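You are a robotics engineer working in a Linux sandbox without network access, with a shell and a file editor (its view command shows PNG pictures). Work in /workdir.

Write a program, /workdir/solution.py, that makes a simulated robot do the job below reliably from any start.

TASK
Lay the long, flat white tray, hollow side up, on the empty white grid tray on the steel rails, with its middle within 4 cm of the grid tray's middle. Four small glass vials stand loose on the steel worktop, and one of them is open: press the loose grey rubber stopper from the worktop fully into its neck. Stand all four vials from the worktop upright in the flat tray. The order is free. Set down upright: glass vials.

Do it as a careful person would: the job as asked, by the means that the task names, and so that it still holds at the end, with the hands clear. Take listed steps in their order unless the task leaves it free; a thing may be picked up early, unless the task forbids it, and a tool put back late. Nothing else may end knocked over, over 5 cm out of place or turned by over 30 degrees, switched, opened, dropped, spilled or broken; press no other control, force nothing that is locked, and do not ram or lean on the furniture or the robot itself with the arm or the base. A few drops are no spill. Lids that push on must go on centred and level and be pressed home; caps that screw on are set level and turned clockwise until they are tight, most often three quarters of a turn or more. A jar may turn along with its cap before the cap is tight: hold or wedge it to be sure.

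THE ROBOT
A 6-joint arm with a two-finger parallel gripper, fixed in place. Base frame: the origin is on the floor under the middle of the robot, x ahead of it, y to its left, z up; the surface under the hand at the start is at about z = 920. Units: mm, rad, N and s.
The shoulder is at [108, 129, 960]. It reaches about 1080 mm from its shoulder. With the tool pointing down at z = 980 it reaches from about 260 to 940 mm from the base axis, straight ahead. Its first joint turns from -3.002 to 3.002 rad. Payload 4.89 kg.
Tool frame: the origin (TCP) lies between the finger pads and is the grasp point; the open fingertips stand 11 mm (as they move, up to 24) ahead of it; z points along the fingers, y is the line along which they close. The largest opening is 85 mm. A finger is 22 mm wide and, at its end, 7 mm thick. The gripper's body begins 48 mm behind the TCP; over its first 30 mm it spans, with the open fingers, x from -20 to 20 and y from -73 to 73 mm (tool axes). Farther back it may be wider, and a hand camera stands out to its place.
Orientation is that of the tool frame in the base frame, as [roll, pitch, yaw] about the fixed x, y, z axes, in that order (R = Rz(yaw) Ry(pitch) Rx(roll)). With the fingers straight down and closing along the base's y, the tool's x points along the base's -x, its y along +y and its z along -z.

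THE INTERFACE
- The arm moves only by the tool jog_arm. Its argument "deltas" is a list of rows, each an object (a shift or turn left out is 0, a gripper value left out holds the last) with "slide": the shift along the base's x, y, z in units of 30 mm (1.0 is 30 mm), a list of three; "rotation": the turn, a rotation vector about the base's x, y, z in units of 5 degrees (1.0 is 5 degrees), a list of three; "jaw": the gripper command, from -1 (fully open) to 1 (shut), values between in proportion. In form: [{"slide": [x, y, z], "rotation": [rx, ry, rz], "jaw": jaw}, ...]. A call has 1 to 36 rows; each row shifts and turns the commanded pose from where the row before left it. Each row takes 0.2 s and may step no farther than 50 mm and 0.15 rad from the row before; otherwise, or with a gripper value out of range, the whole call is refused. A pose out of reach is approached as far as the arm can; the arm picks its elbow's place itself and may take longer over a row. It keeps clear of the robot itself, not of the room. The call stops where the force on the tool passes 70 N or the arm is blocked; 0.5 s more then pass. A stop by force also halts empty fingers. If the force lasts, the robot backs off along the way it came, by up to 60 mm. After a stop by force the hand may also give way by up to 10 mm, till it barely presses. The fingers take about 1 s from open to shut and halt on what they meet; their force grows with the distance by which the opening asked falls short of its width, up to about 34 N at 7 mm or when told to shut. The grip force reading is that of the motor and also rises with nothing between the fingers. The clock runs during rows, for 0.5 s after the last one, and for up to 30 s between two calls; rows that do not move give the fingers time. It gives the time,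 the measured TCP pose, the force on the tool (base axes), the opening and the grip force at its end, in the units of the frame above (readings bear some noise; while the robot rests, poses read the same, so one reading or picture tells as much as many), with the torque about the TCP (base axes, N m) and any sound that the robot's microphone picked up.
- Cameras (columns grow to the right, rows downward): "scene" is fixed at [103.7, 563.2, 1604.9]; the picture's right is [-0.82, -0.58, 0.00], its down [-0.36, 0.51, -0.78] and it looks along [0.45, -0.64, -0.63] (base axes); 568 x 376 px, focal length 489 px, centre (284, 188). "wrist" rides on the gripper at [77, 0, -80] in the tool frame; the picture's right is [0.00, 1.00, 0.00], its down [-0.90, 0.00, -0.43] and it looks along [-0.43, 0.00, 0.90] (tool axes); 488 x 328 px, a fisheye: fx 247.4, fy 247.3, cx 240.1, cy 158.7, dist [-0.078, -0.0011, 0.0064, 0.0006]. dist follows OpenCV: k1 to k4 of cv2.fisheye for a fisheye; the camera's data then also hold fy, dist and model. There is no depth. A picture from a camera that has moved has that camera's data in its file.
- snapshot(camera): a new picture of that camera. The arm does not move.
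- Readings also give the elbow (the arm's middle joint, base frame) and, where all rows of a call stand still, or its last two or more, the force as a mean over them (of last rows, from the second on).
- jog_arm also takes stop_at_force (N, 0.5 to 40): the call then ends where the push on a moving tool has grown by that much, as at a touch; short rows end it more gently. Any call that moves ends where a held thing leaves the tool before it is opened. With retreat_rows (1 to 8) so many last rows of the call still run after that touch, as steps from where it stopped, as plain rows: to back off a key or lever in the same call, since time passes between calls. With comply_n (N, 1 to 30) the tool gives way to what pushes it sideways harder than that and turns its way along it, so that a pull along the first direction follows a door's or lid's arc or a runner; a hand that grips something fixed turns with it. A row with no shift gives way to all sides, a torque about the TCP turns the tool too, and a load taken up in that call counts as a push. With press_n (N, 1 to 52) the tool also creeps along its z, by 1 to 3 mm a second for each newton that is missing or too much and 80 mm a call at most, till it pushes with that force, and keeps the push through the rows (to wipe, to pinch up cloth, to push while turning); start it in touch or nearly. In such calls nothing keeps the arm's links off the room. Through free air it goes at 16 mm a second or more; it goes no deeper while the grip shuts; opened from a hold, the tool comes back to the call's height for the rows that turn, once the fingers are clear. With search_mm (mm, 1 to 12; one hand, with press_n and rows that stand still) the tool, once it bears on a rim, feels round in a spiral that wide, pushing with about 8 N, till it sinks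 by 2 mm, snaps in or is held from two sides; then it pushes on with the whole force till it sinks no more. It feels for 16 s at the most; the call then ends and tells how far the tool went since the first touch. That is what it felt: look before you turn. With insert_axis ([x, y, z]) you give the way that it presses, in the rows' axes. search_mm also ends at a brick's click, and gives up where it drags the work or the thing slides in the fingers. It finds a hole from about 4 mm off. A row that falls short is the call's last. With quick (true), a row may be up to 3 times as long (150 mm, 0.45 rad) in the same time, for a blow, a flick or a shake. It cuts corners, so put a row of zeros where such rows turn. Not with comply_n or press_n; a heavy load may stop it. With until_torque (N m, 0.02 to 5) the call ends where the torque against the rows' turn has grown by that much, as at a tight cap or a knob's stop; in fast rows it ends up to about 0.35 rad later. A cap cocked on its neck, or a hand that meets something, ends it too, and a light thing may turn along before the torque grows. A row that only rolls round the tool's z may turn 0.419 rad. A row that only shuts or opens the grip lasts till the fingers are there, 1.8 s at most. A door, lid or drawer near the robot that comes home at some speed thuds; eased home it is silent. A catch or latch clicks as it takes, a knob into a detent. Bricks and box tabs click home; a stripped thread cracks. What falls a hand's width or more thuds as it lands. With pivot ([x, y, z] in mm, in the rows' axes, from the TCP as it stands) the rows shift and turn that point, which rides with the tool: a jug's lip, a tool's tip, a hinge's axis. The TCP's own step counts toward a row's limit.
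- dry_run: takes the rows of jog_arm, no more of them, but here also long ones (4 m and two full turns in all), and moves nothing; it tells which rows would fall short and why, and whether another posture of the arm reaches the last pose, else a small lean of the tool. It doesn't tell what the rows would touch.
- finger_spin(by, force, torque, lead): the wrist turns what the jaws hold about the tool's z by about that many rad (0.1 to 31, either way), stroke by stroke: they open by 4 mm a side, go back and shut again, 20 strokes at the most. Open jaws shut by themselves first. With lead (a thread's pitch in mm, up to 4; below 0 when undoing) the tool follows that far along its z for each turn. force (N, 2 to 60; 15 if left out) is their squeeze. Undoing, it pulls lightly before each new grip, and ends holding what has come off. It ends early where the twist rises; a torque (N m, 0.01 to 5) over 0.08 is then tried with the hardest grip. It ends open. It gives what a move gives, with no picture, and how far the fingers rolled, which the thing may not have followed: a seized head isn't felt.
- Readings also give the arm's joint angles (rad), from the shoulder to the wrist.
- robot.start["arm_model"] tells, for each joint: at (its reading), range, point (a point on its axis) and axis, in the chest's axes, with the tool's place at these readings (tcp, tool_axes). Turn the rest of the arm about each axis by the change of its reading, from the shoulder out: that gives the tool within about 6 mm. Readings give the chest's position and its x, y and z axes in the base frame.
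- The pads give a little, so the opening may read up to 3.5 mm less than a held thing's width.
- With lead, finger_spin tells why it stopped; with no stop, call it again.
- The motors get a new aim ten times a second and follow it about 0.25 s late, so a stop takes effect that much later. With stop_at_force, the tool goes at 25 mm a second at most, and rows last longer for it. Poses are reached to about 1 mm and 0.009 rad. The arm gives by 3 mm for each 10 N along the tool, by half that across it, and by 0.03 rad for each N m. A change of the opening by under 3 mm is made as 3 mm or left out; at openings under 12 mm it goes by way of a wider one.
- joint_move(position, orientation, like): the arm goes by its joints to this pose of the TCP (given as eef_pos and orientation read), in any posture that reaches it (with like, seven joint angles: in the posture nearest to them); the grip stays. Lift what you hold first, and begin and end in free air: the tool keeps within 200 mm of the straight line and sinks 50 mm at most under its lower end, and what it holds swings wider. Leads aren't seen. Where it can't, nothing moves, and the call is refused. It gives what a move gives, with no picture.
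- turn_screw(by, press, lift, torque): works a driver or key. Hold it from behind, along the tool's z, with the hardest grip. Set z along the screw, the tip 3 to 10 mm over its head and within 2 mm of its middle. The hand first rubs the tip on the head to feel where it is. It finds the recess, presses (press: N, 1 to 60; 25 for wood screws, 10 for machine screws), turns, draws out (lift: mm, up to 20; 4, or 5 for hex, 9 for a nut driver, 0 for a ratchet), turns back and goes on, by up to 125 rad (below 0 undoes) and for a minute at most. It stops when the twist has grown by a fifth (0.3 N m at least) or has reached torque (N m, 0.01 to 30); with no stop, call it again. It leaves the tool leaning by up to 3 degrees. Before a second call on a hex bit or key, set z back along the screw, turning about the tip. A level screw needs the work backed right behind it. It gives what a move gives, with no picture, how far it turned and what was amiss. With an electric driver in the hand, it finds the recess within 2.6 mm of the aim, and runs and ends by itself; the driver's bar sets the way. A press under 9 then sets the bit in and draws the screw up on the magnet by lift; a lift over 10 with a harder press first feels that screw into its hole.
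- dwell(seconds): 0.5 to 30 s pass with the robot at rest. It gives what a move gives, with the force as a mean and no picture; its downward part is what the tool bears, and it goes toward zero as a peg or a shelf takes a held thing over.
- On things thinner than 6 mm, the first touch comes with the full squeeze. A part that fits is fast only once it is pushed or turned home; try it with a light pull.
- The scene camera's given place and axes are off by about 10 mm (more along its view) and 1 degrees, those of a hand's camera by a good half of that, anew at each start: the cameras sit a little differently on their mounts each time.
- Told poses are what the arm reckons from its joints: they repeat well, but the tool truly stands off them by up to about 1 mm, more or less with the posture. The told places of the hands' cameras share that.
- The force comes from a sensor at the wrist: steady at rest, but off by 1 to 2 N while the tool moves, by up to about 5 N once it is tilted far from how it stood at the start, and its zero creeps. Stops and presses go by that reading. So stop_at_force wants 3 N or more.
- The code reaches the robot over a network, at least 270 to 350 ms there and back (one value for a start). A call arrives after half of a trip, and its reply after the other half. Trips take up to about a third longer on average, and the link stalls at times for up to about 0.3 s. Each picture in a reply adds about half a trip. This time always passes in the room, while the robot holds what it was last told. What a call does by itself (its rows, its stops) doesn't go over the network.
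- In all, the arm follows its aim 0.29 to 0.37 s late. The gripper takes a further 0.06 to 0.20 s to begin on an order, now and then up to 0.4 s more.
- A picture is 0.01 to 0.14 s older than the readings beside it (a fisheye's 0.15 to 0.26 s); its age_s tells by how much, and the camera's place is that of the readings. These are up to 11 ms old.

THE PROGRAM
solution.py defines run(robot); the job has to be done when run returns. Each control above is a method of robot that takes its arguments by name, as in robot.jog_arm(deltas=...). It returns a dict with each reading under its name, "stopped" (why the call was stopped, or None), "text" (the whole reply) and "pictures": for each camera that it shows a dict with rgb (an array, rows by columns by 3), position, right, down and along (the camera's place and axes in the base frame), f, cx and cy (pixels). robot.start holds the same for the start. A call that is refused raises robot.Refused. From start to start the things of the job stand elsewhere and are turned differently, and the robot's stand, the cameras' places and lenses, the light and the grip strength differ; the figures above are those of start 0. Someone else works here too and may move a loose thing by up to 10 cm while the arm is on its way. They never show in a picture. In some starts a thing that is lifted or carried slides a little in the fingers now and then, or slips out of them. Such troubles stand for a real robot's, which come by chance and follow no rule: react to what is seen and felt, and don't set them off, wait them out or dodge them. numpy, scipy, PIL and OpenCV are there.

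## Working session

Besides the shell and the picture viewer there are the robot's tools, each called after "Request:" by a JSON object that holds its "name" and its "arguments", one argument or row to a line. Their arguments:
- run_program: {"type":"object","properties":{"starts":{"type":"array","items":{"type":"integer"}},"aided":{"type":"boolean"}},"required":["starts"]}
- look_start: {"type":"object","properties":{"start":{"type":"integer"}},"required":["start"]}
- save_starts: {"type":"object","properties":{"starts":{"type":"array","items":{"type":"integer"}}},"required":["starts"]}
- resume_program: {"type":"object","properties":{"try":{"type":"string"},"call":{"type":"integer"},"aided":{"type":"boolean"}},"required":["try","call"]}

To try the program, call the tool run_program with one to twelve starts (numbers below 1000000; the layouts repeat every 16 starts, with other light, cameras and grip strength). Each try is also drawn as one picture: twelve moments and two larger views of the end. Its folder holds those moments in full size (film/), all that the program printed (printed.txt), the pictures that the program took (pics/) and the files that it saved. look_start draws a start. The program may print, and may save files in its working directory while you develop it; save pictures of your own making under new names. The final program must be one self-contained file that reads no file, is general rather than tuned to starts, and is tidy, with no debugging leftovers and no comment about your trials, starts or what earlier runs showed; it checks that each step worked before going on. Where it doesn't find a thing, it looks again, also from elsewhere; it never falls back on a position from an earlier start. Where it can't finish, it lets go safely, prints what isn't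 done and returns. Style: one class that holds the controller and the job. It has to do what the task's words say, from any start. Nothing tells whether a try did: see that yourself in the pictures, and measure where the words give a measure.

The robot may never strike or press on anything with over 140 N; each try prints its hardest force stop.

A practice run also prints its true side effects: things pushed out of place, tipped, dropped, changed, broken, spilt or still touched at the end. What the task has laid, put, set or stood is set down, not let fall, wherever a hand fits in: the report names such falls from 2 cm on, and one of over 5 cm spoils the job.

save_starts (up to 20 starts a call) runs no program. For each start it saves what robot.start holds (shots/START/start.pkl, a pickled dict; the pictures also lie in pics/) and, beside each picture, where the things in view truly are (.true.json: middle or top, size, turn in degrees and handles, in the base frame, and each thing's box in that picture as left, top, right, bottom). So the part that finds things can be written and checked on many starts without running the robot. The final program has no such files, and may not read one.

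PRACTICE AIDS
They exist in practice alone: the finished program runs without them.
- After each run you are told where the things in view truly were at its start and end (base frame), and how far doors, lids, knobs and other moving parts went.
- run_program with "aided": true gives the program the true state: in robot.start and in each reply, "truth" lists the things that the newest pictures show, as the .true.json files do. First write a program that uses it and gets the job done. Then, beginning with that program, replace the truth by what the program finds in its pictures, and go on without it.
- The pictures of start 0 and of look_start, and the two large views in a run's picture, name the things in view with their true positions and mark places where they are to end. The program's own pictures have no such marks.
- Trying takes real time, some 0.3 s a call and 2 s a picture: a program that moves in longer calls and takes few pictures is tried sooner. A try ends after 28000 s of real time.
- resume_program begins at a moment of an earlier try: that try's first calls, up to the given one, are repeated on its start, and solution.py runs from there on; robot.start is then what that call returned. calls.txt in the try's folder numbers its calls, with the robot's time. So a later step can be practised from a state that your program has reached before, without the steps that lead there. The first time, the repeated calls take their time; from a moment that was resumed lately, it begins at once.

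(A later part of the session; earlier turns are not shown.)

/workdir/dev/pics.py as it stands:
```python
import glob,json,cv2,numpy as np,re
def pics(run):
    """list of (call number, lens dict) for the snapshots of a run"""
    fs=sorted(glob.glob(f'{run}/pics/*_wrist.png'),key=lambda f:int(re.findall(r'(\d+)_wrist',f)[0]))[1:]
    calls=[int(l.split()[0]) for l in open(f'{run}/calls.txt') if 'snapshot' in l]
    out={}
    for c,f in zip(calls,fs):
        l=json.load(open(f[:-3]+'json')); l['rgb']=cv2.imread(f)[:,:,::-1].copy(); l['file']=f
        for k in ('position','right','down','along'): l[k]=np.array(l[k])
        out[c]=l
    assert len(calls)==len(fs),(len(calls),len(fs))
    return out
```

```bash
cd /workdir && wc -l dev/main.py && sed -n 1,420p dev/main.py
```

```text
803 dev/main.py
"""Stopper the open vial, lay the flat tray on the grid tray and stand the four vials in it.

Everything is found with the wrist camera, by matching the things' known outlines in several
views at once. Heights are felt by touch. Units: mm, rad, N.
"""
from collections import namedtuple
from itertools import combinations
from types import SimpleNamespace

import cv2
import numpy as np
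from scipy import ndimage
from scipy.optimize import least_squares
from scipy.spatial.transform import Rotation

# The robot.
WORKTOP_Z = 920.0       # first guess, until the fingers have touched it
FULL_OPENING = 85.0
TIP_REACH = 24.0        # of nearly shut fingertips beyond the TCP
CAMERA_SETBACK = 77.0
SENSOR_SETBACK = 0.13   # metres from the TCP back to the force sensor
ARM_REACH = 915.0       # from the base axis, fingers down, at working height
ROW_TIME = 0.2
FINGERS_DOWN = Rotation.from_euler("y", np.pi)

# Heights of the TCP over the worktop.
SURVEY_HEIGHT = 235.0
LOOK_HEIGHT = 140.0

# The middle and half size of the area that is searched, and views over it (x, y, height, yaw in
# degrees) that show how the wrist camera sits on its mount.
BENCH = (540, 40), (260, 680)
TURNED_VIEWS = ((50, -150, 140, -45), (0, -150, 130, -90), (0, -150, 130, 90), (60, 0, 130, 0),
                (0, 150, 130, -90), (0, 150, 130, 90), (50, 150, 140, 45))

# The things.
VIAL_COUNT = 4
VIAL_HEIGHT, VIAL_WIDTH = 48.0, 25.0
STOPPER_HEIGHT, STOPPER_WIDTH, FLANGE = 10.0, 19.0, 3.0
TRAY_HALF = np.array([161.0, 47.0])
TRAY_HEIGHT, TRAY_FLOOR, TRAY_WALL, TRAY_WALL_MIDDLE = 18.0, 5.0, 22.0, 36.0
TRAY_WEIGHT = 3.0
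TRAY_STEPS = ((149.5, 36.0), (136.0, 25.0))     # half sizes of the two shaded steps inside
GRID_HALF, GRID_HEIGHT = np.array([116.0, 110.0]), 28.0
GRID_PITCH, GRID_HOLE_RADIUS = (36.6, 32.6), 14.0
SLOT_PITCH, SLOT_LIMIT = 38.0, 114.0

# How far over a thing's foot the fingertips end when they hold it.
STOPPER_GRIP, VIAL_GRIP, TRAY_GRIP = 3.2, 13.0, 5.7
CARRY_HEIGHT = 66.0     # of a carried thing's foot: clears standing vials

Pose = namedtuple("Pose", "xy floor slope heading score", defaults=(0.0, 0.0, 0.0))


def unit(angle):
    return np.stack([np.cos(angle), np.sin(angle)], -1)


def wrap(angle, period=2 * np.pi):
    return (angle + period / 2) % period - period / 2


def distance(a, b):
    return np.linalg.norm(np.subtract(a, b), axis=-1)


def at_height(xy, z):
    xy = np.asarray(xy, float)
    return np.concatenate([xy, np.broadcast_to(z, xy.shape[:-1])[..., None]], -1)


def in_frame(xy, origin, heading):
    """Points as (along, across) in a frame with that origin and heading."""
    return np.subtract(xy, origin) @ unit(np.array([heading, heading + np.pi / 2])).T


def lattice(centre, half, step):
    counts = np.round(np.broadcast_to(half, 2) / step)
    axes = [c + step * np.arange(-n, n + 1) for c, n in zip(centre, counts)]
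    return np.stack(np.meshgrid(*axes, indexing="ij"), -1)


def best_index(scores):
    return np.unravel_index(np.argmax(scores), scores.shape)


def round_outline(sections, far, near, flanks, mouth=None):
    """The outline of an upright round thing, as probes (radius, height, degrees, side).

    Degrees count from the direction away from the camera. The sections (radius, height) are
    the circles that can hide a probe; it is then pushed out to their edge. An open mouth may
    show in place of the far side.
    """
    probes = [(radius, height, sign * angle, side)
              for radius, height, angle in flanks for sign, side in ((1, 0), (-1, 1))]
    probes += [(*near, angle, 2) for angle in range(136, 225, 22)]
    probes += [(*far, angle, 3) for angle in range(-44, 45, 22)]
    probes += [(*mouth, angle, 4) for angle in range(0, 360, 45) if mouth]
    return SimpleNamespace(sections=sections, probes=np.array(probes, float))


STOPPER = round_outline([(9.4, 10), (9.4, 8.3), (4.5, 0)], far=(9.4, 10), near=(9.4, 8.3),
                        flanks=[(9.4, 9.2, angle) for angle in (68, 90, 112)])
LID = round_outline([(9.4, 51), (9.4, 49)], far=(9.4, 51), near=(9.4, 49),
                    flanks=[(9.4, 50, angle) for angle in (68, 90, 112)])
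VIAL = round_outline([(12.4, 33), (9.7, 49)], far=(12.4, 33), near=(12, 1.5), mouth=(6.4, 48),
                     flanks=[(12.4, 33, 65), (12.4, 31, 88), (12.4, 22, 92), (12.4, 13, 92),
                             (12.4, 3, 98), (12.2, 2, 117)])


def tray_drawing(spots):
    """Masks of the flat tray's body and shaded lines, and how much each place counts."""
    size = np.abs(spots)
    lines = np.any([np.abs((size - step).max(-1)) < 1.7 for step in TRAY_STEPS], 0)
    return (size < TRAY_HALF).all(-1), lines, np.where(size[..., 0] > 125, 2.5, 1.0)


def grid_drawing(spots):
    """Masks of the grid tray's body and its five by six holes, and how much each place counts."""
    size, pitch = np.abs(spots), np.array(GRID_PITCH)
    off_hole = (size + pitch * (0.5, 0)) % pitch - pitch / 2
    holes = (distance(off_hole, 0) < GRID_HOLE_RADIUS) & (size < pitch * (2.5, 3)).all(-1)
    return (size < GRID_HALF).all(-1), holes, 1.0


def fine_detail(image, step):
    """What is left of a map (step mm a cell, NaN where unseen) without its broad shading."""
    seen, known = np.isfinite(image).astype(np.float32), np.nan_to_num(image)
    known_sum, seen_sum = (cv2.GaussianBlur(m, (0, 0), 4 / step) for m in (known, seen))
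    return (known - known_sum / (seen_sum + 1e-6)) * seen


class VialJob:
    """The controller and the job. A step that goes wrong raises RuntimeError and is retried."""

    def __init__(self, robot):
        self.robot = robot
        self.reading = robot.start
        self.table = WORKTOP_Z
        self.mount = np.zeros(6)        # the wrist camera's true shift and turn on its mount
        self.held = None
        self.views, self.surveys, self.stale = [], 0, True
        self.vials, self.stoppers, self.tray, self.grid = [], [], None, None
        self.plugged = None             # where the vial stands that has got the loose stopper

    # ------------------------------------------------------------------ the arm

    @property
    def tcp(self):
        return np.array(self.reading["eef_pos"], float)

    @property
    def attitude(self):
        """The tool's yaw, pitch and roll from fingers straight down."""
        tool = Rotation.from_euler("xyz", self.reading["orientation"])
        return (tool * FINGERS_DOWN.inv()).as_euler("ZYX")

    @property
    def opening(self):
        return self.reading["gripper_width"]

    @property
    def leverage(self):
        """The load's weight times its level offset from the tool's axis, in N mm."""
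        moment = self.reading["moment"] + np.cross((0, 0, -SENSOR_SETBACK), self.reading["wrist_force"])
        return 1000 * np.array([moment[1], -moment[0]])

    def jog(self, rows, **options):
        """Run the rows and tell why they stopped, if they did."""
        self.reading = self.robot.jog_arm(deltas=rows, **options)
        if self.held and self.opening < self.held.width - 6:
            name, self.held = self.held.name, None
            raise RuntimeError(f"the {name} slipped out of the fingers")
        return self.reading["stopped"]

    def rows_to(self, xy, z, yaw, speed):
        """Rows along a straight line from the measured pose, eased at both ends."""
        shift, start = at_height(xy, z) - self.tcp, self.attitude
        turn = np.array([start[0] if yaw is None else yaw, 0.0, 0.0]) - start
        count = max(distance(shift, 0) / (speed * ROW_TIME), distance(turn, 0) / 0.13)
        count = int(min(np.ceil(count) + 2 * (count > 1), 35)) or 1
        shares = np.minimum(np.minimum(np.arange(count), np.arange(count)[::-1]) + 1, 3.0)
        shares /= shares.sum()
        path = Rotation.from_euler("ZYX", start + np.outer(np.cumsum(np.r_[0, shares]), turn))
        turns = (path[1:] * path[:-1].inv()).as_rotvec(degrees=True)
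        return [{"slide": (shift * share / 30).tolist(), "rotation": (step / 5).tolist()}
                for share, step in zip(shares, turns)]

    def move(self, xy, z, yaw=None, speed=220.0):
        """Move through free air and come to rest."""
        stopped = self.jog(self.rows_to(xy, z, yaw, speed) + [{}])
        if stopped:
            raise RuntimeError(f"a move ended early ({stopped})")

    def align(self, xy, z, yaw):
        """Move, then correct what the arm misses."""
        goal = at_height(xy, z)
        self.move(xy, z, yaw, speed=100.0)
        for _ in range(6):
            if distance(self.tcp, goal) < 0.55:
                break
            halfway = (self.tcp + goal) / 2
            self.move(halfway[:2], halfway[2], yaw)

    def rise(self, z):
        if self.tcp[2] < z - 3:
            self.move(self.tcp[:2], z, speed=80.0)

    def travel(self, xy, z, yaw):
        """Go to a place over the things, rising first."""
        self.rise(min(z, self.table + LOOK_HEIGHT) - 10)
        self.move(xy, z, yaw)

    def lower(self, xy, z, yaw, speed=22.0):
        """Go down toward z, and tell whether something stopped the hand on the way."""
        for _ in range(4):
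            before = self.tcp[2]
            if not self.jog(self.rows_to(xy, z, yaw, speed), stop_at_force=4.0):
                return False
            if before - self.tcp[2] < 1.0:
                break
        return True

    def set_jaws(self, *openings):
        """Go through the openings, with a pause at each."""
        self.jog([{"jaw": float(np.clip(1 - 2 * opening / FULL_OPENING, -1, 1))}
                  for opening in np.repeat(openings, 2 if len(openings) > 1 else 1)])

    def grip(self, name, width, floor):
        """Close in small steps on a thing that stands on that floor, and check that it is held."""
        self.set_jaws(*np.arange(width + 6.5, 0.6 * width, -3.2))
        if not width - 4.5 < self.opening < width + 3 or self.reading["grip_force"] < 6:
            self.set_jaws(width + 14)
            raise RuntimeError(f"the fingers missed the {name}")
        self.held = SimpleNamespace(name=name, width=width, source=self.tcp[:2],
                                    yaw=self.attitude[0], hang=self.tcp[2] - floor)

    def carry(self, xy, foot, yaw, speed=150.0):
        """Move the held thing, with its foot at that height."""
        self.move(xy, foot + self.held.hang, yaw, speed)

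    def set_down(self, xy, floor, yaw):
        """Lower the held thing until it bears on the floor, let go and rise."""
        z = floor + self.held.hang
        if not self.lower(xy, z - 6, yaw, speed=15.0):
            raise RuntimeError(f"nothing bore the {self.held.name}")
        if self.tcp[2] > z + 22:
            raise RuntimeError(f"something is in the way under the {self.held.name}")
        self.let_go()

    def let_go(self):
        width, self.held = self.held.width, None
        self.set_jaws(width + 16)
        self.rise(self.tcp[2] + 60)

    def free_yaw(self, xy, opening):
        """A yaw for gripping at xy that keeps the fingers off the neighbours.

        Toward the worktop's ends the hand turns its narrow side to the equipment there.
        """
        liked = np.clip(2 * np.arctan2(xy[1], xy[0]), -np.pi / 2, np.pi / 2)
        yaws = np.radians(np.arange(-90, 91, 10))
        return min(yaws, key=lambda yaw: 4 * abs(yaw - liked)
                   - min(self.clearance(xy, yaw, opening), 18.0))

    def clearance(self, xy, yaw, opening, mind_tray=True):
        """The room between the lowered fingers and the nearest other thing."""
        others = [thing.xy for thing in self.vials + self.stoppers if distance(thing.xy, xy) > 15]
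        gaps = np.abs(in_frame(np.reshape(others, (-1, 2)), xy, yaw)) - (12, opening / 2 + 18)
        room = np.min(distance(np.maximum(gaps, 0), 0) - VIAL_WIDTH / 2, initial=np.inf)
        if mind_tray and self.tray:
            tips = xy + np.outer((-1, 1), unit(yaw + np.pi / 2)) * (opening / 2 + 4)
            gaps = np.abs(in_frame(tips, self.tray.xy, self.tray.heading)) - TRAY_HALF
            room = min(room, gaps.max(-1).min() - 8)
        return room

    # ------------------------------------------------------------------ the camera

    def picture(self):
        """A wrist picture as log brightness, NaN where the hand or the lens's rim hides it."""
        lens = self.robot.snapshot(camera="wrist")["pictures"]["wrist"]
        grey = cv2.cvtColor(lens["rgb"], cv2.COLOR_RGB2GRAY).astype(np.float32)
        rows, columns = np.indices(grey.shape)
        aside, below = np.abs(columns - lens["cx"]), rows - lens["cy"]
        past_hand = (below < 28) | (aside > 125 + 1.3 * (below - 32))
        if not self.held:
            past_hand |= (aside < 0.7 * self.opening) & (below < 135)
        seen = past_hand & (np.hypot(aside, below) < 242)
        axes = np.array([lens["right"], lens["down"], lens["along"]]).T
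        whole = np.log(grey + 15)
        return SimpleNamespace(lens=lens, whole=whole, light=np.where(seen, whole, np.nan),
                               axes=Rotation.from_matrix(axes).as_matrix())

    def look(self, xy, height, yaw):
        """A picture with the TCP over xy, or as near to it as the arm reaches."""
        if not self.held and self.opening < FULL_OPENING - 5:
            self.rise(self.table + 115)
            self.set_jaws(FULL_OPENING)
        reach = ARM_REACH - 0.45 * max(height - 90, 0)
        self.travel(np.multiply(xy, min(1, reach / distance(xy, 0))), self.table + height, yaw)
        return self.picture()

    def eye(self, view):
        return view.lens["position"] + view.axes @ self.mount[:3]

    def gaze(self, view):
        return view.axes @ Rotation.from_rotvec(self.mount[3:]).as_matrix()

    def project(self, view, points):
        """Pixels of base-frame points in the fisheye."""
        lens, ray = view.lens, (points - self.eye(view)) @ self.gaze(view)
        off_axis = np.hypot(ray[..., 0], ray[..., 1]) + 1e-6
        angle = np.arctan2(off_axis, ray[..., 2])
        scale = angle * np.polyval([*lens["dist"][::-1], 1.0], angle ** 2) / off_axis
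        return ray[..., :2] * scale[..., None] * (lens["f"], lens["fy"]) + (lens["cx"], lens["cy"])

    def sample(self, view, xy, z):
        """The view's log brightness at points of the plane z."""
        pixels = self.project(view, at_height(xy, z))
        return ndimage.map_coordinates(view.light, [pixels[..., 1], pixels[..., 0]],
                                       order=1, cval=np.nan)

    def dullest(self, views, xy, z):
        """The least brightness over the views: steel loses its glare, white stays white."""
        return np.fmin.reduce([self.sample(view, xy, z) for view in views])

    def tie_marks(self, views):
        """For pairs of views, the rays in both to the same marks in the worktop's steel."""
        step, window = 2.0, 25
        spots = lattice(*BENCH, step)
        maps = [np.where(distance(spots, eye[:2]) < 1.3 * (eye[2] - self.table),
                         self.sample(view, spots, self.table), np.nan)
                for view, eye in zip(views, map(self.eye, views))]
        grain = [np.uint8(128 + 127 * np.tanh(fine_detail(m, step) / 0.04)) for m in maps]

        def follow(cells, a, b):
            return cv2.calcOpticalFlowPyrLK(grain[a], grain[b], cells, None,
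                                            winSize=(window, window), maxLevel=1)[0]

        def rays(view, cells):
            points = at_height(spots[0, 0] + step * cells[:, 0, ::-1], self.table)
            return view, (points - self.eye(view)) @ self.gaze(view)

        for a, b in combinations(range(len(views)), 2):
            shared = cv2.erode(np.uint8(np.isfinite(maps[a] + maps[b])), np.ones((window, window)))
            cells = cv2.goodFeaturesToTrack(grain[a], 60, 0.02, window / 2, mask=shared, blockSize=window)
            if cells is not None:
                moved = follow(cells, a, b)
                sure = distance(follow(moved, b, a), cells)[:, 0] < 0.2
                yield rays(views[a], cells[sure]), rays(views[b], moved[sure])

    def calibrate(self, views):
        """Find how the camera sits on its mount, so that the worktop's marks agree in all views."""
        def landing(view, rays):
            eye, rays = self.eye(view), rays @ self.gaze(view).T
            return eye[:2] + rays[:, :2] * (self.table - eye[2]) / rays[:, 2:]

        def misses():
            return np.concatenate([landing(*first) - landing(*second) for first, second in ties])

        def errors(mount, weights):
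            self.mount = mount
            return np.r_[(misses() * weights[:, None]).ravel(), mount[:3] * 0.1, mount[3:] * 40]

        for tolerances in ((8, 4, 2), (3, 2, 1), (1, 1, 1), (0.6, 0.6, 0.6)):
            ties = list(self.tie_marks(views))
            for tolerance in tolerances:
                weights = 1 / (1 + (distance(misses(), 0) / tolerance) ** 2)
                self.mount = least_squares(errors, self.mount, args=(weights,), x_scale="jac", max_nfev=3).x

    # ------------------------------------------------------------------ round things

    def outline_steps(self, view, shape, spots, floor, gap):
        """How much brighter it is just outside than just inside the outline, for each probe."""
        eye = self.eye(view)
        depth, away = eye[2] - floor, spots - eye[:2]
        radius, height, degrees, side = shape.probes.T
        angle = np.radians(degrees)
        normal = unit(np.arctan2(away[:, 1:], away[:, :1]) + angle)
        zoom = depth / (depth - height)
        extent = radius * zoom
        for section_radius, section_height in shape.sections:
            section_zoom = depth / (depth - section_height)
            lead = distance(away, 0)[:, None] * (section_zoom - zoom)
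            room = (section_radius * section_zoom) ** 2 - (lead * np.sin(angle)) ** 2
            edge = lead * np.cos(angle) + np.sqrt(np.abs(room))
            extent = np.maximum(extent, np.where((room > 0) & (side < 4), edge, 0))
        edge = eye[:2] + away[:, None] * zoom[:, None] + extent[..., None] * normal
        return (self.sample(view, edge + gap * normal, floor)
                - self.sample(view, edge - gap * normal, floor))

    def evidence(self, views, shape, spots, floor, gap, full_step):
        """For each spot and each of the outline's four sides, how well it shows (-1 to 1)."""
        flat = spots.reshape(-1, 2)
        sides = np.equal.outer(shape.probes[:, 3], np.unique(shape.probes[:, 3]))
        sides = sides / sides.sum(0)
        total, weight = np.zeros((2, len(flat), sides.shape[1]))
        for view in views:
            eye = self.eye(view)
            steepness = 1 - (distance(flat, eye[:2]) / (eye[2] - floor)) ** 2
            use = steepness > 0
            steps = self.outline_steps(view, shape, flat[use], floor, gap)
            total[use] += steepness[use, None] * (np.tanh(np.nan_to_num(steps) / full_step) @ sides)
            weight[use] += steepness[use, None] * (np.isfinite(steps) @ sides)
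        shown = np.maximum.reduceat(total / (weight + 0.3), range(4), axis=1)
        return shown.reshape(spots.shape[:-1] + (4,))

    def likeness(self, views, shape, spots, floor, gap=1.6):
        """How much the views show the shape at the spots; the weaker sides count most."""
        sides = self.evidence(views, shape, spots, floor, gap, 0.12)
        return np.sort(sides, -1) @ (0.25, 0.45, 0.2, 0.1)

    def locate(self, views, shape, xy, floor, within):
        """The best fit of the shape near xy, to a fraction of a pixel."""
        spots = lattice(xy, within, 1.0)
        scores = self.likeness(views, shape, spots, floor)
        xy = spots[best_index(scores)]
        for half, step in ((1.8, 0.6), (0.6, 0.15)):
            spots = lattice(xy, half, step)
            fits = self.evidence(views, shape, spots, floor, 1.2, 0.25).mean(-1)
```

```bash
cd /workdir && sed -n 420,860p dev/main.py
```

```text
            fits = self.evidence(views, shape, spots, floor, 1.2, 0.25).mean(-1)
            xy = spots[best_index(ndimage.uniform_filter(fits, 3, mode="nearest"))]
        return SimpleNamespace(xy=xy, floor=floor, score=scores.max())

    def detect(self, views, shape, spots, floor, least):
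        """The places among the spots where the shape shows, best first."""
        scores, found = self.likeness(views, shape, spots, floor, gap=1.8), []
        while len(found) < 10 and scores.max(initial=0) > 0.6 * least:
            found.append(self.locate(views, shape, spots[np.argmax(scores)], floor, 3))
            scores[distance(spots, found[-1].xy) < 20] = 0
        return sorted((f for f in found if f.score > least), key=lambda f: -f.score)

    def is_stoppered(self, views, vial):
        """A stopper is evenly darker than its surroundings; an open neck has a bright lip."""
        ring, z = unit(np.arange(16) * np.pi / 8), vial.floor + VIAL_HEIGHT + 2
        votes = 0.0
        for view in views:
            top = self.sample(view, vial.xy + np.multiply.outer((2, 5, 7), ring), z)
            around = self.sample(view, vial.xy + 20 * ring, z)
            if np.isfinite(top).all() and np.isfinite(around).any() and distance(self.eye(view)[:2], vial.xy) < 240:
                dark, bright = np.percentile(top, (10, 90))
                votes += (np.nanmedian(around) - bright) - (bright - dark) + 0.05
        return votes > 0

    # ------------------------------------------------------------------ flat things

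    def match(self, views, drawing, height, guess, half, step, headings):
        """The pose near the guess at which a white thing's drawing fits the views best.

        The drawing lies that high over the guess's floor, which rises along x by its slope.
        """
        local = lattice((0, 0), 184, step)
        margin = len(local) // 2
        spots = lattice(guess.xy, np.add(half, margin * step), step)
        floor = guess.floor + guess.slope * (spots[..., 0] - guess.xy[0])
        z = floor + height
        maps = [self.sample(view, spots, z) for view in views]
        weights = np.array([np.isfinite(m) / (1 + (distance(spots, e[:2]) / (e[2] - z)) ** 2) ** 2
                            for m, e in zip(maps, map(self.eye, views))])
        details = np.array([np.tanh(fine_detail(m, step) / 0.04) for m in maps])
        detail = np.float32((details * weights).sum(0) / (weights.sum(0) + 0.1))
        dull = np.fmin.reduce(maps)
        white = np.nan_to_num(np.clip(1 + 2 * (dull - np.nanpercentile(dull, 99)), 0, 1), nan=0.5)
        fits = []
        for heading in headings:
            body, marks, emphasis = drawing(in_frame(local, 0, heading))
            pattern = fine_detail(np.float32(np.where(body, ~marks, 0.6)), step) * emphasis
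            scores = (cv2.matchTemplate(detail, np.float32(pattern / np.abs(pattern).sum()), cv2.TM_CCORR)
                      * cv2.matchTemplate(np.float32(white), np.float32(body / body.sum()), cv2.TM_CCORR))
            cell = tuple(np.add(best_index(scores), margin))
            fits.append(Pose(spots[cell], floor[cell], guess.slope, heading, scores.max()))
        return max(fits, key=lambda fit: fit.score)

    def find_tray(self, views, guess, half):
        tray = self.match(views, tray_drawing, TRAY_HEIGHT - 5, guess, half, 2.0,
                          np.radians(np.arange(-90, 90, 1.5)))
        tray = self.match(views, tray_drawing, TRAY_HEIGHT - 5, tray, 6, 1.0,
                          tray.heading + np.radians(np.arange(-2, 2.1, 0.5)))
        return tray if tray.score > 0.09 else None

    def find_grid(self, views, centre, half):
        grid = self.match(views, grid_drawing, 0, Pose(centre, self.table + GRID_HEIGHT), half, 2.0,
                          np.radians(np.arange(-20, 21, 2)))
        return grid if grid.score > 0.09 else None

    # ------------------------------------------------------------------ looking round

    def survey(self):
        """Photograph the worktop along two lanes, from other places each time."""
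        shift = np.array([(0, 0), (35, 60), (-30, -50)][self.surveys % 3])
        stations = np.clip(np.linspace(-470, 500, 6) + shift[1], -500, 510)
        if self.tcp[1] > 0:
            stations = stations[::-1]
        route = [(450 + shift[0], y) for y in stations] + [(670 + shift[0], y) for y in stations[::-1]]
        turned = [] if self.surveys else [self.look(np.add(BENCH[0], offset), height, np.radians(degrees))
                                          for *offset, height, degrees in TURNED_VIEWS]
        self.rise(self.table + SURVEY_HEIGHT)
        self.views = [self.look(xy, SURVEY_HEIGHT, 0.0) for xy in route]
        if turned:
            self.calibrate(turned + self.views)
        self.surveys += 1
        self.stale = False
        self.read_survey()

    def read_survey(self):
        """Note the tray, the grid tray, and the vials and stoppers on the worktop."""
        spots = lattice(*BENCH, 2.5)
        dull = ndimage.median_filter(np.nan_to_num(self.dullest(self.views, spots, self.table)), 11)
        steel = np.median(dull[(np.abs(spots - BENCH[0]) < (80, 400)).all(-1)])
        worktop = ndimage.binary_opening(dull > steel - 0.35, np.ones((25, 25)))
        worktop = ndimage.binary_erosion(ndimage.binary_closing(worktop, np.ones((15, 15))), iterations=3)
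        self.grid = self.grid or self.find_grid(self.views, (840, 0), (160, 500))
        if self.grid:
            worktop &= spots[..., 0] < self.grid.xy[0] - GRID_HALF[0] - 20
        if not self.tray_laid():
            self.tray = self.seek_tray()
        self.vials = self.detect(self.views, VIAL, spots[worktop], self.table, 0.45)
        for vial in self.vials:
            vial.stoppered = self.is_stoppered(self.views, vial)
            worktop &= distance(spots, vial.xy) > 22
        self.stoppers = self.detect(self.views, STOPPER, spots[worktop], self.table, 0.6)

    def seek_tray(self):
        """The flat tray on the worktop, on the grid tray, or leaning from the one onto the other."""
        fits = [self.find_tray(self.views, Pose((620, 0), self.table), (300, 600))]
        if self.grid:
            edge = self.grid.xy - (GRID_HALF[0], 0)
            fits += [self.find_tray(self.views, Pose(edge, self.grid.floor, slope), (240, 160))
                     for slope in (0.0, 0.13)]
        return max(filter(None, fits), key=lambda fit: fit.score, default=None)

    def refresh(self):
        if self.stale:
            self.survey()

    def inspect(self, thing, shape, opening, least):
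        """Look closely at a thing from where it is to be gripped; None if it isn't there."""
        yaw = self.free_yaw(thing.xy, opening)
        views = [self.look(thing.xy, LOOK_HEIGHT + thing.floor - self.table, yaw)]
        seen = self.locate(views, shape, thing.xy, thing.floor, 14)
        if seen.score < least + 0.2:
            views.append(self.look_down_on(thing.xy, yaw))
            seen = self.locate(views, shape, thing.xy, thing.floor, 14)
        if seen.score < least:
            return None
        thing.xy, thing.yaw, thing.views = seen.xy, yaw, views
        return thing

    def look_down_on(self, xy, yaw):
        """A picture with the camera right over xy."""
        yaw = np.clip(yaw, -0.5, 0.5)
        return self.look(xy + (CAMERA_SETBACK - 7) * unit(yaw), LOOK_HEIGHT, yaw)

    def next_vial(self, stoppered):
        """A vial on the worktop, checked closely; the survey is repeated if things have moved."""
        for _ in range(2):
            self.refresh()
            for vial in sorted(self.vials, key=lambda v: (v.stoppered != stoppered, v.score < 0.55,
                                                          distance(v.xy, self.tcp[:2]))):
                if self.inspect(vial, VIAL, 45.0, 0.4):
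                    vial.stoppered = self.is_stoppered(vial.views, vial)
                    if vial.stoppered == stoppered:
                        return vial
                else:
                    self.vials = [other for other in self.vials if other is not vial]
                    if vial.score > 0.55:
                        break
            self.stale = True
        raise RuntimeError(f"no {'stoppered' if stoppered else 'open'} vial was found")

    def hover(self, thing, shape, name, height, opening):
        """Bring the opened fingertips just over a thing, and see that it is still there."""
        self.set_jaws(opening)
        self.align(thing.xy, thing.floor + height + TIP_REACH + 12, thing.yaw)
        if self.locate([self.picture()], shape, thing.xy, thing.floor, 2).score < 0.42:
            raise RuntimeError(f"the {name} isn't where it was seen")

    # ------------------------------------------------------------------ the stopper

    def stopper_vial(self):
        self.refresh()
        if self.stoppers:
            self.next_vial(stoppered=False)
            self.pick_stopper()
            self.insert_stopper(self.next_vial(stoppered=False))
        if self.plugged is None:
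            raise RuntimeError("the loose stopper wasn't found")
        self.press_stopper(self.plugged_vial())
        self.plugged_vial()

    def pick_stopper(self):
        stopper = self.stoppers and self.inspect(self.stoppers[0], STOPPER, 32.0, 0.45)
        if not stopper:
            raise RuntimeError("the stopper isn't where it was seen")
        xy, yaw = stopper.xy, stopper.yaw
        self.hover(stopper, STOPPER, "stopper", STOPPER_HEIGHT, 34.0)
        touched = self.lower(xy, self.table + TIP_REACH - 8, yaw, speed=15.0)
        table = self.tcp[2] - TIP_REACH + 0.5
        if not touched or abs(table - self.table) > 5:
            raise RuntimeError("the fingers didn't come down beside the stopper")
        self.mount[:3] += (table - self.table) * self.views[0].axes[2]
        self.table = table
        self.align(xy, table + TIP_REACH + STOPPER_GRIP, yaw)
        self.grip("stopper", STOPPER_WIDTH, table)
        self.stoppers = []

    def stopper_offset(self):
        """Where the held stopper's middle lies from the TCP, if its free edges show clearly."""
        view = self.picture()
        view.light = view.whole
        offsets = in_frame(lattice((0, 0), (6, 1.5), 0.15), 0, -self.attitude[0])
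        sides = self.evidence([view], STOPPER, self.tcp[:2] + offsets, self.tcp[2] - self.held.hang, 1.2, 0.4)
        fits = ndimage.uniform_filter(sides[..., 2:].mean(-1), 5, mode="nearest")
        return offsets[best_index(fits)] if fits.max() > 0.42 else np.zeros(2)

    def insert_stopper(self, vial):
        """Lower the held stopper's plug into the vial's neck and let go."""
        yaw, mouth = vial.yaw, self.table + VIAL_HEIGHT
        views = vial.views + ([self.look_down_on(vial.xy, yaw)] if len(vial.views) < 2 else [])
        for nudge in ((0, 0), (1.5, 0), (-1.5, 0), (0, 1.5), (0, -1.5)):
            seen = self.locate(views, VIAL, vial.xy, self.table, 8)
            if seen.score < 0.4:
                raise RuntimeError("the open vial isn't where it was seen")
            vial.xy = seen.xy
            self.carry(vial.xy, mouth + 25, yaw)
            xy = vial.xy + nudge - self.stopper_offset()
            on_lip = mouth + self.held.hang
            self.align(xy, on_lip + 5, yaw)
            if not self.lower(xy, on_lip - 11, yaw, speed=10.0):
                raise RuntimeError("the stopper met no vial")
            if self.tcp[2] < on_lip - 1.6:
                self.plugged = vial.xy
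                self.let_go()
                return
            views = [self.look_down_on(vial.xy, yaw)]
        raise RuntimeError("the stopper didn't enter the neck")

    def plugged_vial(self):
        """The vial that has got the stopper, if a close look shows it standing with it."""
        vial = min(self.vials, key=lambda v: distance(v.xy, self.plugged), default=None)
        if not (vial and self.inspect(vial, VIAL, 0.0, 0.45) and self.is_stoppered(vial.views, vial)):
            raise RuntimeError("the stopper didn't stay in the neck")
        vial.stoppered = True
        return vial

    def press_stopper(self, vial):
        """Press the stopper home with shut fingertips; it snaps in and then sits lower."""
        seated = self.table + VIAL_HEIGHT + FLANGE + TIP_REACH
        self.set_jaws(0.0)
        for force in (35.0, 42.0, 50.0):
            self.align(vial.xy, seated + 12, vial.yaw)
            if not self.lower(vial.xy, seated - 4, vial.yaw, speed=12.0):
                raise RuntimeError("the fingertips missed the stopper")
            self.jog([{}] * 15, press_n=force)
            snapped, low = "snap" in str(self.reading.get("heard")), self.tcp[2] < seated + 0.3
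            self.move(self.tcp[:2], self.tcp[2] + 45, vial.yaw, speed=60.0)
            if snapped or (low and force > 35):
                return
        raise RuntimeError("the stopper didn't go home")

    # ------------------------------------------------------------------ the tray

    def tray_laid(self):
        return bool(self.tray and self.grid and self.tray.floor > self.table + GRID_HEIGHT - 5
                    and distance(self.tray.xy, self.grid.xy) < 32)

    def lay_tray(self):
        self.refresh()
        if not self.tray or not self.grid:
            raise RuntimeError(f"the {'grid tray' if self.tray else 'flat tray'} wasn't found")
        if self.tray_laid():
            return
        side = self.pick_tray()
        yaw = self.grid.heading
        self.carry(self.tcp[:2], self.table + CARRY_HEIGHT, None, speed=50.0)
        xy = self.grid.xy + side * TRAY_WALL_MIDDLE * unit(yaw + np.pi / 2)
        xy *= min(1, ARM_REACH / distance(xy, 0))
        self.carry(xy, self.table + CARRY_HEIGHT, yaw, speed=120.0)
        self.carry(xy, self.table + GRID_HEIGHT + 18, yaw, speed=50.0)
        self.set_down(xy, self.table + GRID_HEIGHT, yaw)
        self.view_grid()
        if not self.tray_laid():
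            raise RuntimeError("the flat tray isn't in the middle of the grid tray")

    def pick_tray(self):
        """Pinch the middle of a long wall; gives which: 1 for the tool's left, -1 for its right."""
        tray = self.tray
        for _ in range(3):
            across = wrap(tray.heading + np.pi / 2, np.pi)
            views = [self.look(tray.xy, LOOK_HEIGHT + 40, yaw) for yaw in (across, wrap(tray.heading, np.pi))]
            before, tray = tray, self.find_tray(views, tray, 120)
            if not tray:
                raise RuntimeError("the flat tray isn't where it was seen")
            if distance(before.xy, tray.xy) < 15:
                break
        self.tray, yaw = tray, wrap(tray.heading, np.pi)
        walls = {side: tray.xy + side * TRAY_WALL_MIDDLE * unit(yaw + np.pi / 2) for side in (1, -1)}
        side = max(walls, key=lambda s: min(self.clearance(walls[s], yaw, 44.0, mind_tray=False), 25)
                   - s * np.sign(self.grid.xy[1]))
        xy, z = walls[side], tray.floor + TRAY_FLOOR + TIP_REACH
        self.set_jaws(44.0)
        self.move(xy, self.table + LOOK_HEIGHT - 30, yaw)
        self.align(xy, z + 30, yaw)
        unloaded = self.leverage
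        if not self.lower(xy, z - 16, yaw, speed=18.0):
            raise RuntimeError("the fingers didn't meet the tray")
        floor = self.tcp[2] - (TIP_REACH - 2) - TRAY_FLOOR     # open fingers are a little shorter
        self.move(xy, floor + TRAY_GRIP + TIP_REACH, yaw)
        self.grip("flat tray", TRAY_WALL + 2, floor)
        self.carry(xy, floor + 10, yaw, speed=25.0)
        if distance(xy + (self.leverage - unloaded) / TRAY_WEIGHT, tray.xy) > 30:
            self.set_down(xy, floor, yaw)
            raise RuntimeError("the flat tray's weight isn't where its middle was seen")
        return side

    def view_grid(self):
        """Look at the grid tray and note where it and the flat tray on it lie."""
        views = [self.look(self.grid.xy + shift, LOOK_HEIGHT + 60, yaw)
                 for shift, yaw in (((-60, 0), 0.0), ((-70, -20), -0.9))]
        self.grid = self.find_grid(views, self.grid.xy, 110) or self.grid
        self.tray = self.find_tray(views, self.grid, 110)
        return views

    # ------------------------------------------------------------------ the vials

    def vials_in_tray(self):
        views = self.view_grid()
        if not self.tray_laid():
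            raise RuntimeError("the flat tray isn't in the middle of the grid tray")
        spots = lattice(self.tray.xy, 140, 2.0)
        well = (np.abs(in_frame(spots, self.tray.xy, self.tray.heading)) < (128, 16)).all(-1)
        found = self.detect(views, VIAL, spots[well], self.tray.floor + TRAY_FLOOR, 0.45)
        return [vial for vial in found if self.is_stoppered(views, vial)]

    def stand_vials(self):
        standing = self.vials_in_tray()
        while len(standing) < VIAL_COUNT:
            slot = self.free_slot(standing)
            self.pick_vial(self.next_vial(stoppered=True))
            floor, yaw = self.tray.floor + TRAY_FLOOR, wrap(self.tray.heading, np.pi)
            self.carry(self.tcp[:2], self.table + CARRY_HEIGHT, None, speed=60.0)
            self.carry(slot, self.table + CARRY_HEIGHT, yaw)
            self.set_down(slot, floor, yaw)
            before, standing = standing, self.vials_in_tray()
            if len(standing) <= len(before):
                raise RuntimeError("a vial isn't standing in the tray")

    def free_slot(self, standing):
        """The farthest free place on the tray's middle line, so that no vial passes over another."""
        axis = unit(wrap(self.tray.heading, np.pi))
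        first = np.clip(ARM_REACH - distance(self.tray.xy, 0), 3 * SLOT_PITCH - SLOT_LIMIT, 1.5 * SLOT_PITCH)
        for along in np.arange(first, -SLOT_LIMIT - 5, -1.0):
            slot = self.tray.xy + along * axis
            if all(distance(slot, vial.xy) > SLOT_PITCH - 2 for vial in standing):
                return slot
        raise RuntimeError("there is no room in the tray")

    def pick_vial(self, vial):
        z = vial.floor + VIAL_GRIP + TIP_REACH
        self.hover(vial, LID if vial.stoppered else VIAL, "vial", VIAL_HEIGHT, 45.0)
        if self.lower(vial.xy, z, vial.yaw):
            raise RuntimeError("something stopped the fingers over a vial")
        self.grip("vial", VIAL_WIDTH, vial.floor)
        self.vials = [other for other in self.vials if other is not vial]

    # ------------------------------------------------------------------ the job

    def recover(self):
        """Put back what is held and lift the hand clear."""
        try:
            if self.held:
                source, yaw = self.held.source, self.held.yaw
                self.rise(self.table + CARRY_HEIGHT + self.held.hang)
                self.carry(source, self.table + CARRY_HEIGHT, yaw)
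                self.lower(source, self.table + self.held.hang - 6, yaw)
                self.let_go()
            self.rise(self.table + LOOK_HEIGHT)
        except (RuntimeError, self.robot.Refused) as trouble:
            print(f"While clearing the hand: {trouble}.")
        self.stale = True

    def attempt(self, step, tries):
        for _ in range(tries):
            try:
                step()
                return True
            except (RuntimeError, self.robot.Refused) as trouble:
                print(f"Trouble: {trouble}.")
                self.recover()
        return False

    def run(self):
        undone = []
        if not self.attempt(self.stopper_vial, 5):
            undone.append("the stopper isn't in the open vial")
        if not self.attempt(self.lay_tray, 5):
            undone.append("the flat tray isn't on the grid tray, and the vials aren't in it")
        elif not self.attempt(self.stand_vials, 6):
            undone.append("not all vials stand in the flat tray")
        print("Not done: " + "; ".join(undone) + "." if undone else "Done.")


def run(robot):
    VialJob(robot).run()
```

```bash
cd /workdir; cat dev/trace.py; cat dev/off.py; cat dev/ev_tray.py; ls runs | tail -15
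```

```text
# ---- development tracing (not part of the final program)
def _trace():
    import builtins, functools
    global _OUT
    out = _OUT = open("trace.txt", "w", buffering=1)
    def fmt(x):
        if isinstance(x, SimpleNamespace):
            return "{" + " ".join(f"{k}={fmt(v)}" for k, v in vars(x).items() if k in ("xy", "score", "heading", "stoppered", "floor", "yaw", "tilt")) + "}"
        if isinstance(x, Pose):
            return "{" + " ".join(f"{k}={fmt(v)}" for k, v in x._asdict().items()) + "}"
        if isinstance(x, (list, tuple)):
            return "[" + " ".join(fmt(v) for v in x) + "]"
        if isinstance(x, np.ndarray):
            return str(np.round(x, 2).tolist()) if x.size < 9 else "arr"
        if isinstance(x, (float, np.floating)):
            return f"{x:.2f}"
        return str(x)
    count = [0]
    def wrap_method(name):
        f = getattr(VialJob, name, None)
        if f is None:
            return
        @functools.wraps(f)
        def g(self, *a, **k):
            try:
                r = f(self, *a, **k)
            finally:
                if name == "jog":
                    count[0] += 1
                    l = self.reading
                    out.write(f"  #{count[0]} t{l['time']:.0f} {l['eef_pos']} att{np.round(np.degrees(self.attitude)).tolist()} F{l['wrist_force']} M{l['moment']} w{l['gripper_width']} g{l['grip_force']} {k or ''} {(l['stopped'] or '')[:90]} {l.get('heard', '')}\n")
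            if name == "picture":
                count[0] += 1
                out.write(f"  #{count[0]} picture\n")
            elif name == "read_survey":
                out.write(f"SURVEY vials {fmt(self.vials)} stoppers {fmt(self.stoppers)} tray {fmt(self.tray)} grid {fmt(self.grid)}\n")
            elif name == "calibrate":
                out.write(f"MOUNT {fmt(self.mount[:3])} {fmt(np.degrees(self.mount[3:]))} table {self.table:.1f}\n")
            elif name != "jog":
                out.write(f"{name} -> {fmt(r)}\n")
            return r
        setattr(VialJob, name, g)
    for n in ("jog picture read_survey calibrate inspect next_vial stopper_offset locate_ find_tray find_grid vials_in_tray free_slot "
              "pick_tray pick_stopper pick_vial insert_stopper press_stopper lay_tray grip set_down recover "
              "held_vial_pose held_stopper_pose lying_vials stopper_posture raise_vial turn_stopper").split():
        wrap_method(n)
    old = builtins.print
    def p(*a, **k):
        old(*a, **k); old("PRINT", *a, file=out)
    builtins.print = p
_trace()

_locate = VialJob.locate
def _loc(self, views, shape, xy, floor, within):
    r = _locate(self, views, shape, xy, floor, within)
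    if within != 3:
        _OUT.write(f"    locate n{len(views)} w{within} d{np.round(r.xy - xy, 1).tolist()} s{r.score:.2f}\n")
    return r
VialJob.locate = _loc
"""offline access to a run's pictures through the real program's methods"""
import sys,re,importlib,numpy as np
sys.path.insert(0,'/workdir/dev')
from types import SimpleNamespace as NS
from pics import pics
import main
def view_of(job,lens,width=85.,held=None):
    job.robot=NS(snapshot=lambda camera:{'pictures':{'wrist':lens}})
    job.reading={'gripper_width':width}; job.held=held
    return main.VialJob.picture(job)
def newjob(cls=None):
    return (cls or main.VialJob)(NS(start={'gripper_width':85.}))
def load(run,n=None,cls=None):
    job=newjob(cls); P=pics(run); ks=sorted(P)[:n]
    return job,{k:view_of(job,P[k]) for k in ks}
def mount_of(run):
    for l in open(run+'/trace.txt'):
        if l.startswith('MOUNT'):
            a=[eval(x) for x in re.findall(r'\[[^\]]*\]',l)]
            return np.r_[a[0],np.radians(a[1])]
import sys,glob; sys.path.insert(0,'/workdir/dev')
from off import *
from main import *
np.set_printoptions(suppress=True,precision=2,linewidth=200)
for run in sorted(sum((glob.glob(f'runs/{p}*') for p in sys.argv[1:]),[])):
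    P=pics(run); L=open(run+'/trace.txt').read().split('\n'); job=newjob(); job.mount=mount_of(run); out=[]
    for i in [n for n,l in enumerate(L) if l.startswith('vials_in_tray')][:5]:
        ks=[int(re.match(r'  #(\d+)',l)[1]) for l in L[i-8:i] if l.endswith('picture')][-2:]
        t=L[i-1]; xy=np.array(eval(re.search(r'xy=(\[.*?\])',t)[1])); fl=float(re.search(r'floor=([\d.]+)',t)[1]); h=float(re.search(r'heading=([-\d.]+)',t)[1])
        views=[view_of(job,P[k]) for k in ks]
        spots=lattice(xy,140,2.0); well=(np.abs(in_frame(spots,xy,h))<(128,16)).all(-1)
        f=job.detect(views,LID,spots[well],fl+5,0.25)
        out.append(' '.join(f"{v.score*100:.0f}" for v in f))
    print(run[5:],' | '.join(out))
016_start37
017_start10
017_start27
018_start27
018_start28
018_start37
018_start40
018_start41
018_start42
018_start43
018_start44
018_start45
018_start46
018_start47
018_start48
```

```bash
cd /workdir && ls runs/018_start44 runs/018_start44/film; grep -v '^  #' runs/018_start44/trace.txt | cut -c1-230 | sed -n 20,70p
```

```text
runs/018_start44:
calls.txt
film
film.png
pics
printed.txt
solution.py
trace.txt

runs/018_start44/film:
00_0s.png
01_22s.png
02_49s.png
03_66s.png
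04_96s.png
05_117s.png
06_148s.png
07_174s.png
08_207s.png
09_245s.png
10_307s.png
11_348s.png
insert_stopper -> None
    locate n1 w14 d[0.3, 0.3] s0.74
inspect -> {xy=[642.05, -84.6] floor=920.00 score=0.71 stoppered=False yaw=-0.35}
press_stopper -> None
    locate n1 w14 d[0.1, -0.3] s0.75
inspect -> {xy=[642.2, -84.9] floor=920.00 score=0.71 stoppered=True yaw=-0.35}
find_tray -> {xy=[521.0, -307.0] floor=920.00 slope=0.00 heading=-0.17 score=0.31}
grip -> None
pick_tray -> 1
set_down -> None
find_grid -> {xy=[866.0, -126.0] floor=947.60 slope=0.00 heading=0.00 score=0.22}
find_tray -> {xy=[866.0, -126.0] floor=947.60 slope=0.00 heading=0.00 score=0.32}
lay_tray -> None
find_grid -> {xy=[868.0, -126.0] floor=947.60 slope=0.00 heading=0.00 score=0.23}
find_tray -> {xy=[866.0, -126.0] floor=947.60 slope=0.00 heading=0.00 score=0.34}
vials_in_tray -> []
free_slot -> [905.88, -126.0]
    locate n1 w14 d[0.1, 0.0] s0.75
inspect -> {xy=[642.35, -84.9] floor=920.00 score=0.71 stoppered=True yaw=-0.35}
next_vial -> {xy=[642.35, -84.9] floor=920.00 score=0.71 stoppered=True yaw=-0.35}
    locate n1 w2 d[-0.1, 0.2] s0.67
grip -> None
pick_vial -> None
set_down -> None
find_grid -> {xy=[868.0, -126.0] floor=947.60 slope=0.00 heading=0.00 score=0.19}
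find_tray -> {xy=[866.0, -126.0] floor=947.60 slope=0.00 heading=0.00 score=0.30}
vials_in_tray -> [{xy=[904.65, -126.15] floor=952.60 score=0.67}]
free_slot -> [867.88, -126.0]
    locate n1 w14 d[-0.5, 0.0] s0.75
inspect -> {xy=[580.15, 112.8] floor=920.00 score=0.89 stoppered=True yaw=0.35}
next_vial -> {xy=[580.15, 112.8] floor=920.00 score=0.89 stoppered=True yaw=0.35}
    locate n1 w2 d[-0.1, 0.2] s0.72
grip -> None
pick_vial -> None
set_down -> None
find_grid -> {xy=[870.0, -126.0] floor=947.60 slope=0.00 heading=0.00 score=0.20}
find_tray -> {xy=[807.0, -119.0] floor=947.60 slope=0.00 heading=-0.14 score=0.30}
PRINT Trouble: the flat tray isn't in the middle of the grid tray.
recover -> None
find_grid -> {xy=[870.0, -126.0] floor=947.60 slope=0.00 heading=0.00 score=0.21}
find_tray -> {xy=[807.0, -119.0] floor=947.60 slope=0.00 heading=-0.14 score=0.32}
PRINT Trouble: the flat tray isn't in the middle of the grid tray.
recover -> None
find_grid -> {xy=[870.0, -126.0] floor=947.60 slope=0.00 heading=0.00 score=0.21}
find_tray -> {xy=[807.0, -119.0] floor=947.60 slope=0.00 heading=-0.14 score=0.33}
PRINT Trouble: the flat tray isn't in the middle of the grid tray.
recover -> None
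find_grid -> {xy=[870.0, -126.0] floor=947.60 slope=0.00 heading=0.00 score=0.21}
find_tray -> {xy=[807.0, -119.0] floor=947.60 slope=0.00 heading=-0.14 score=0.30}
PRINT Trouble: the flat tray isn't in the middle of the grid tray.
recover -> None
```

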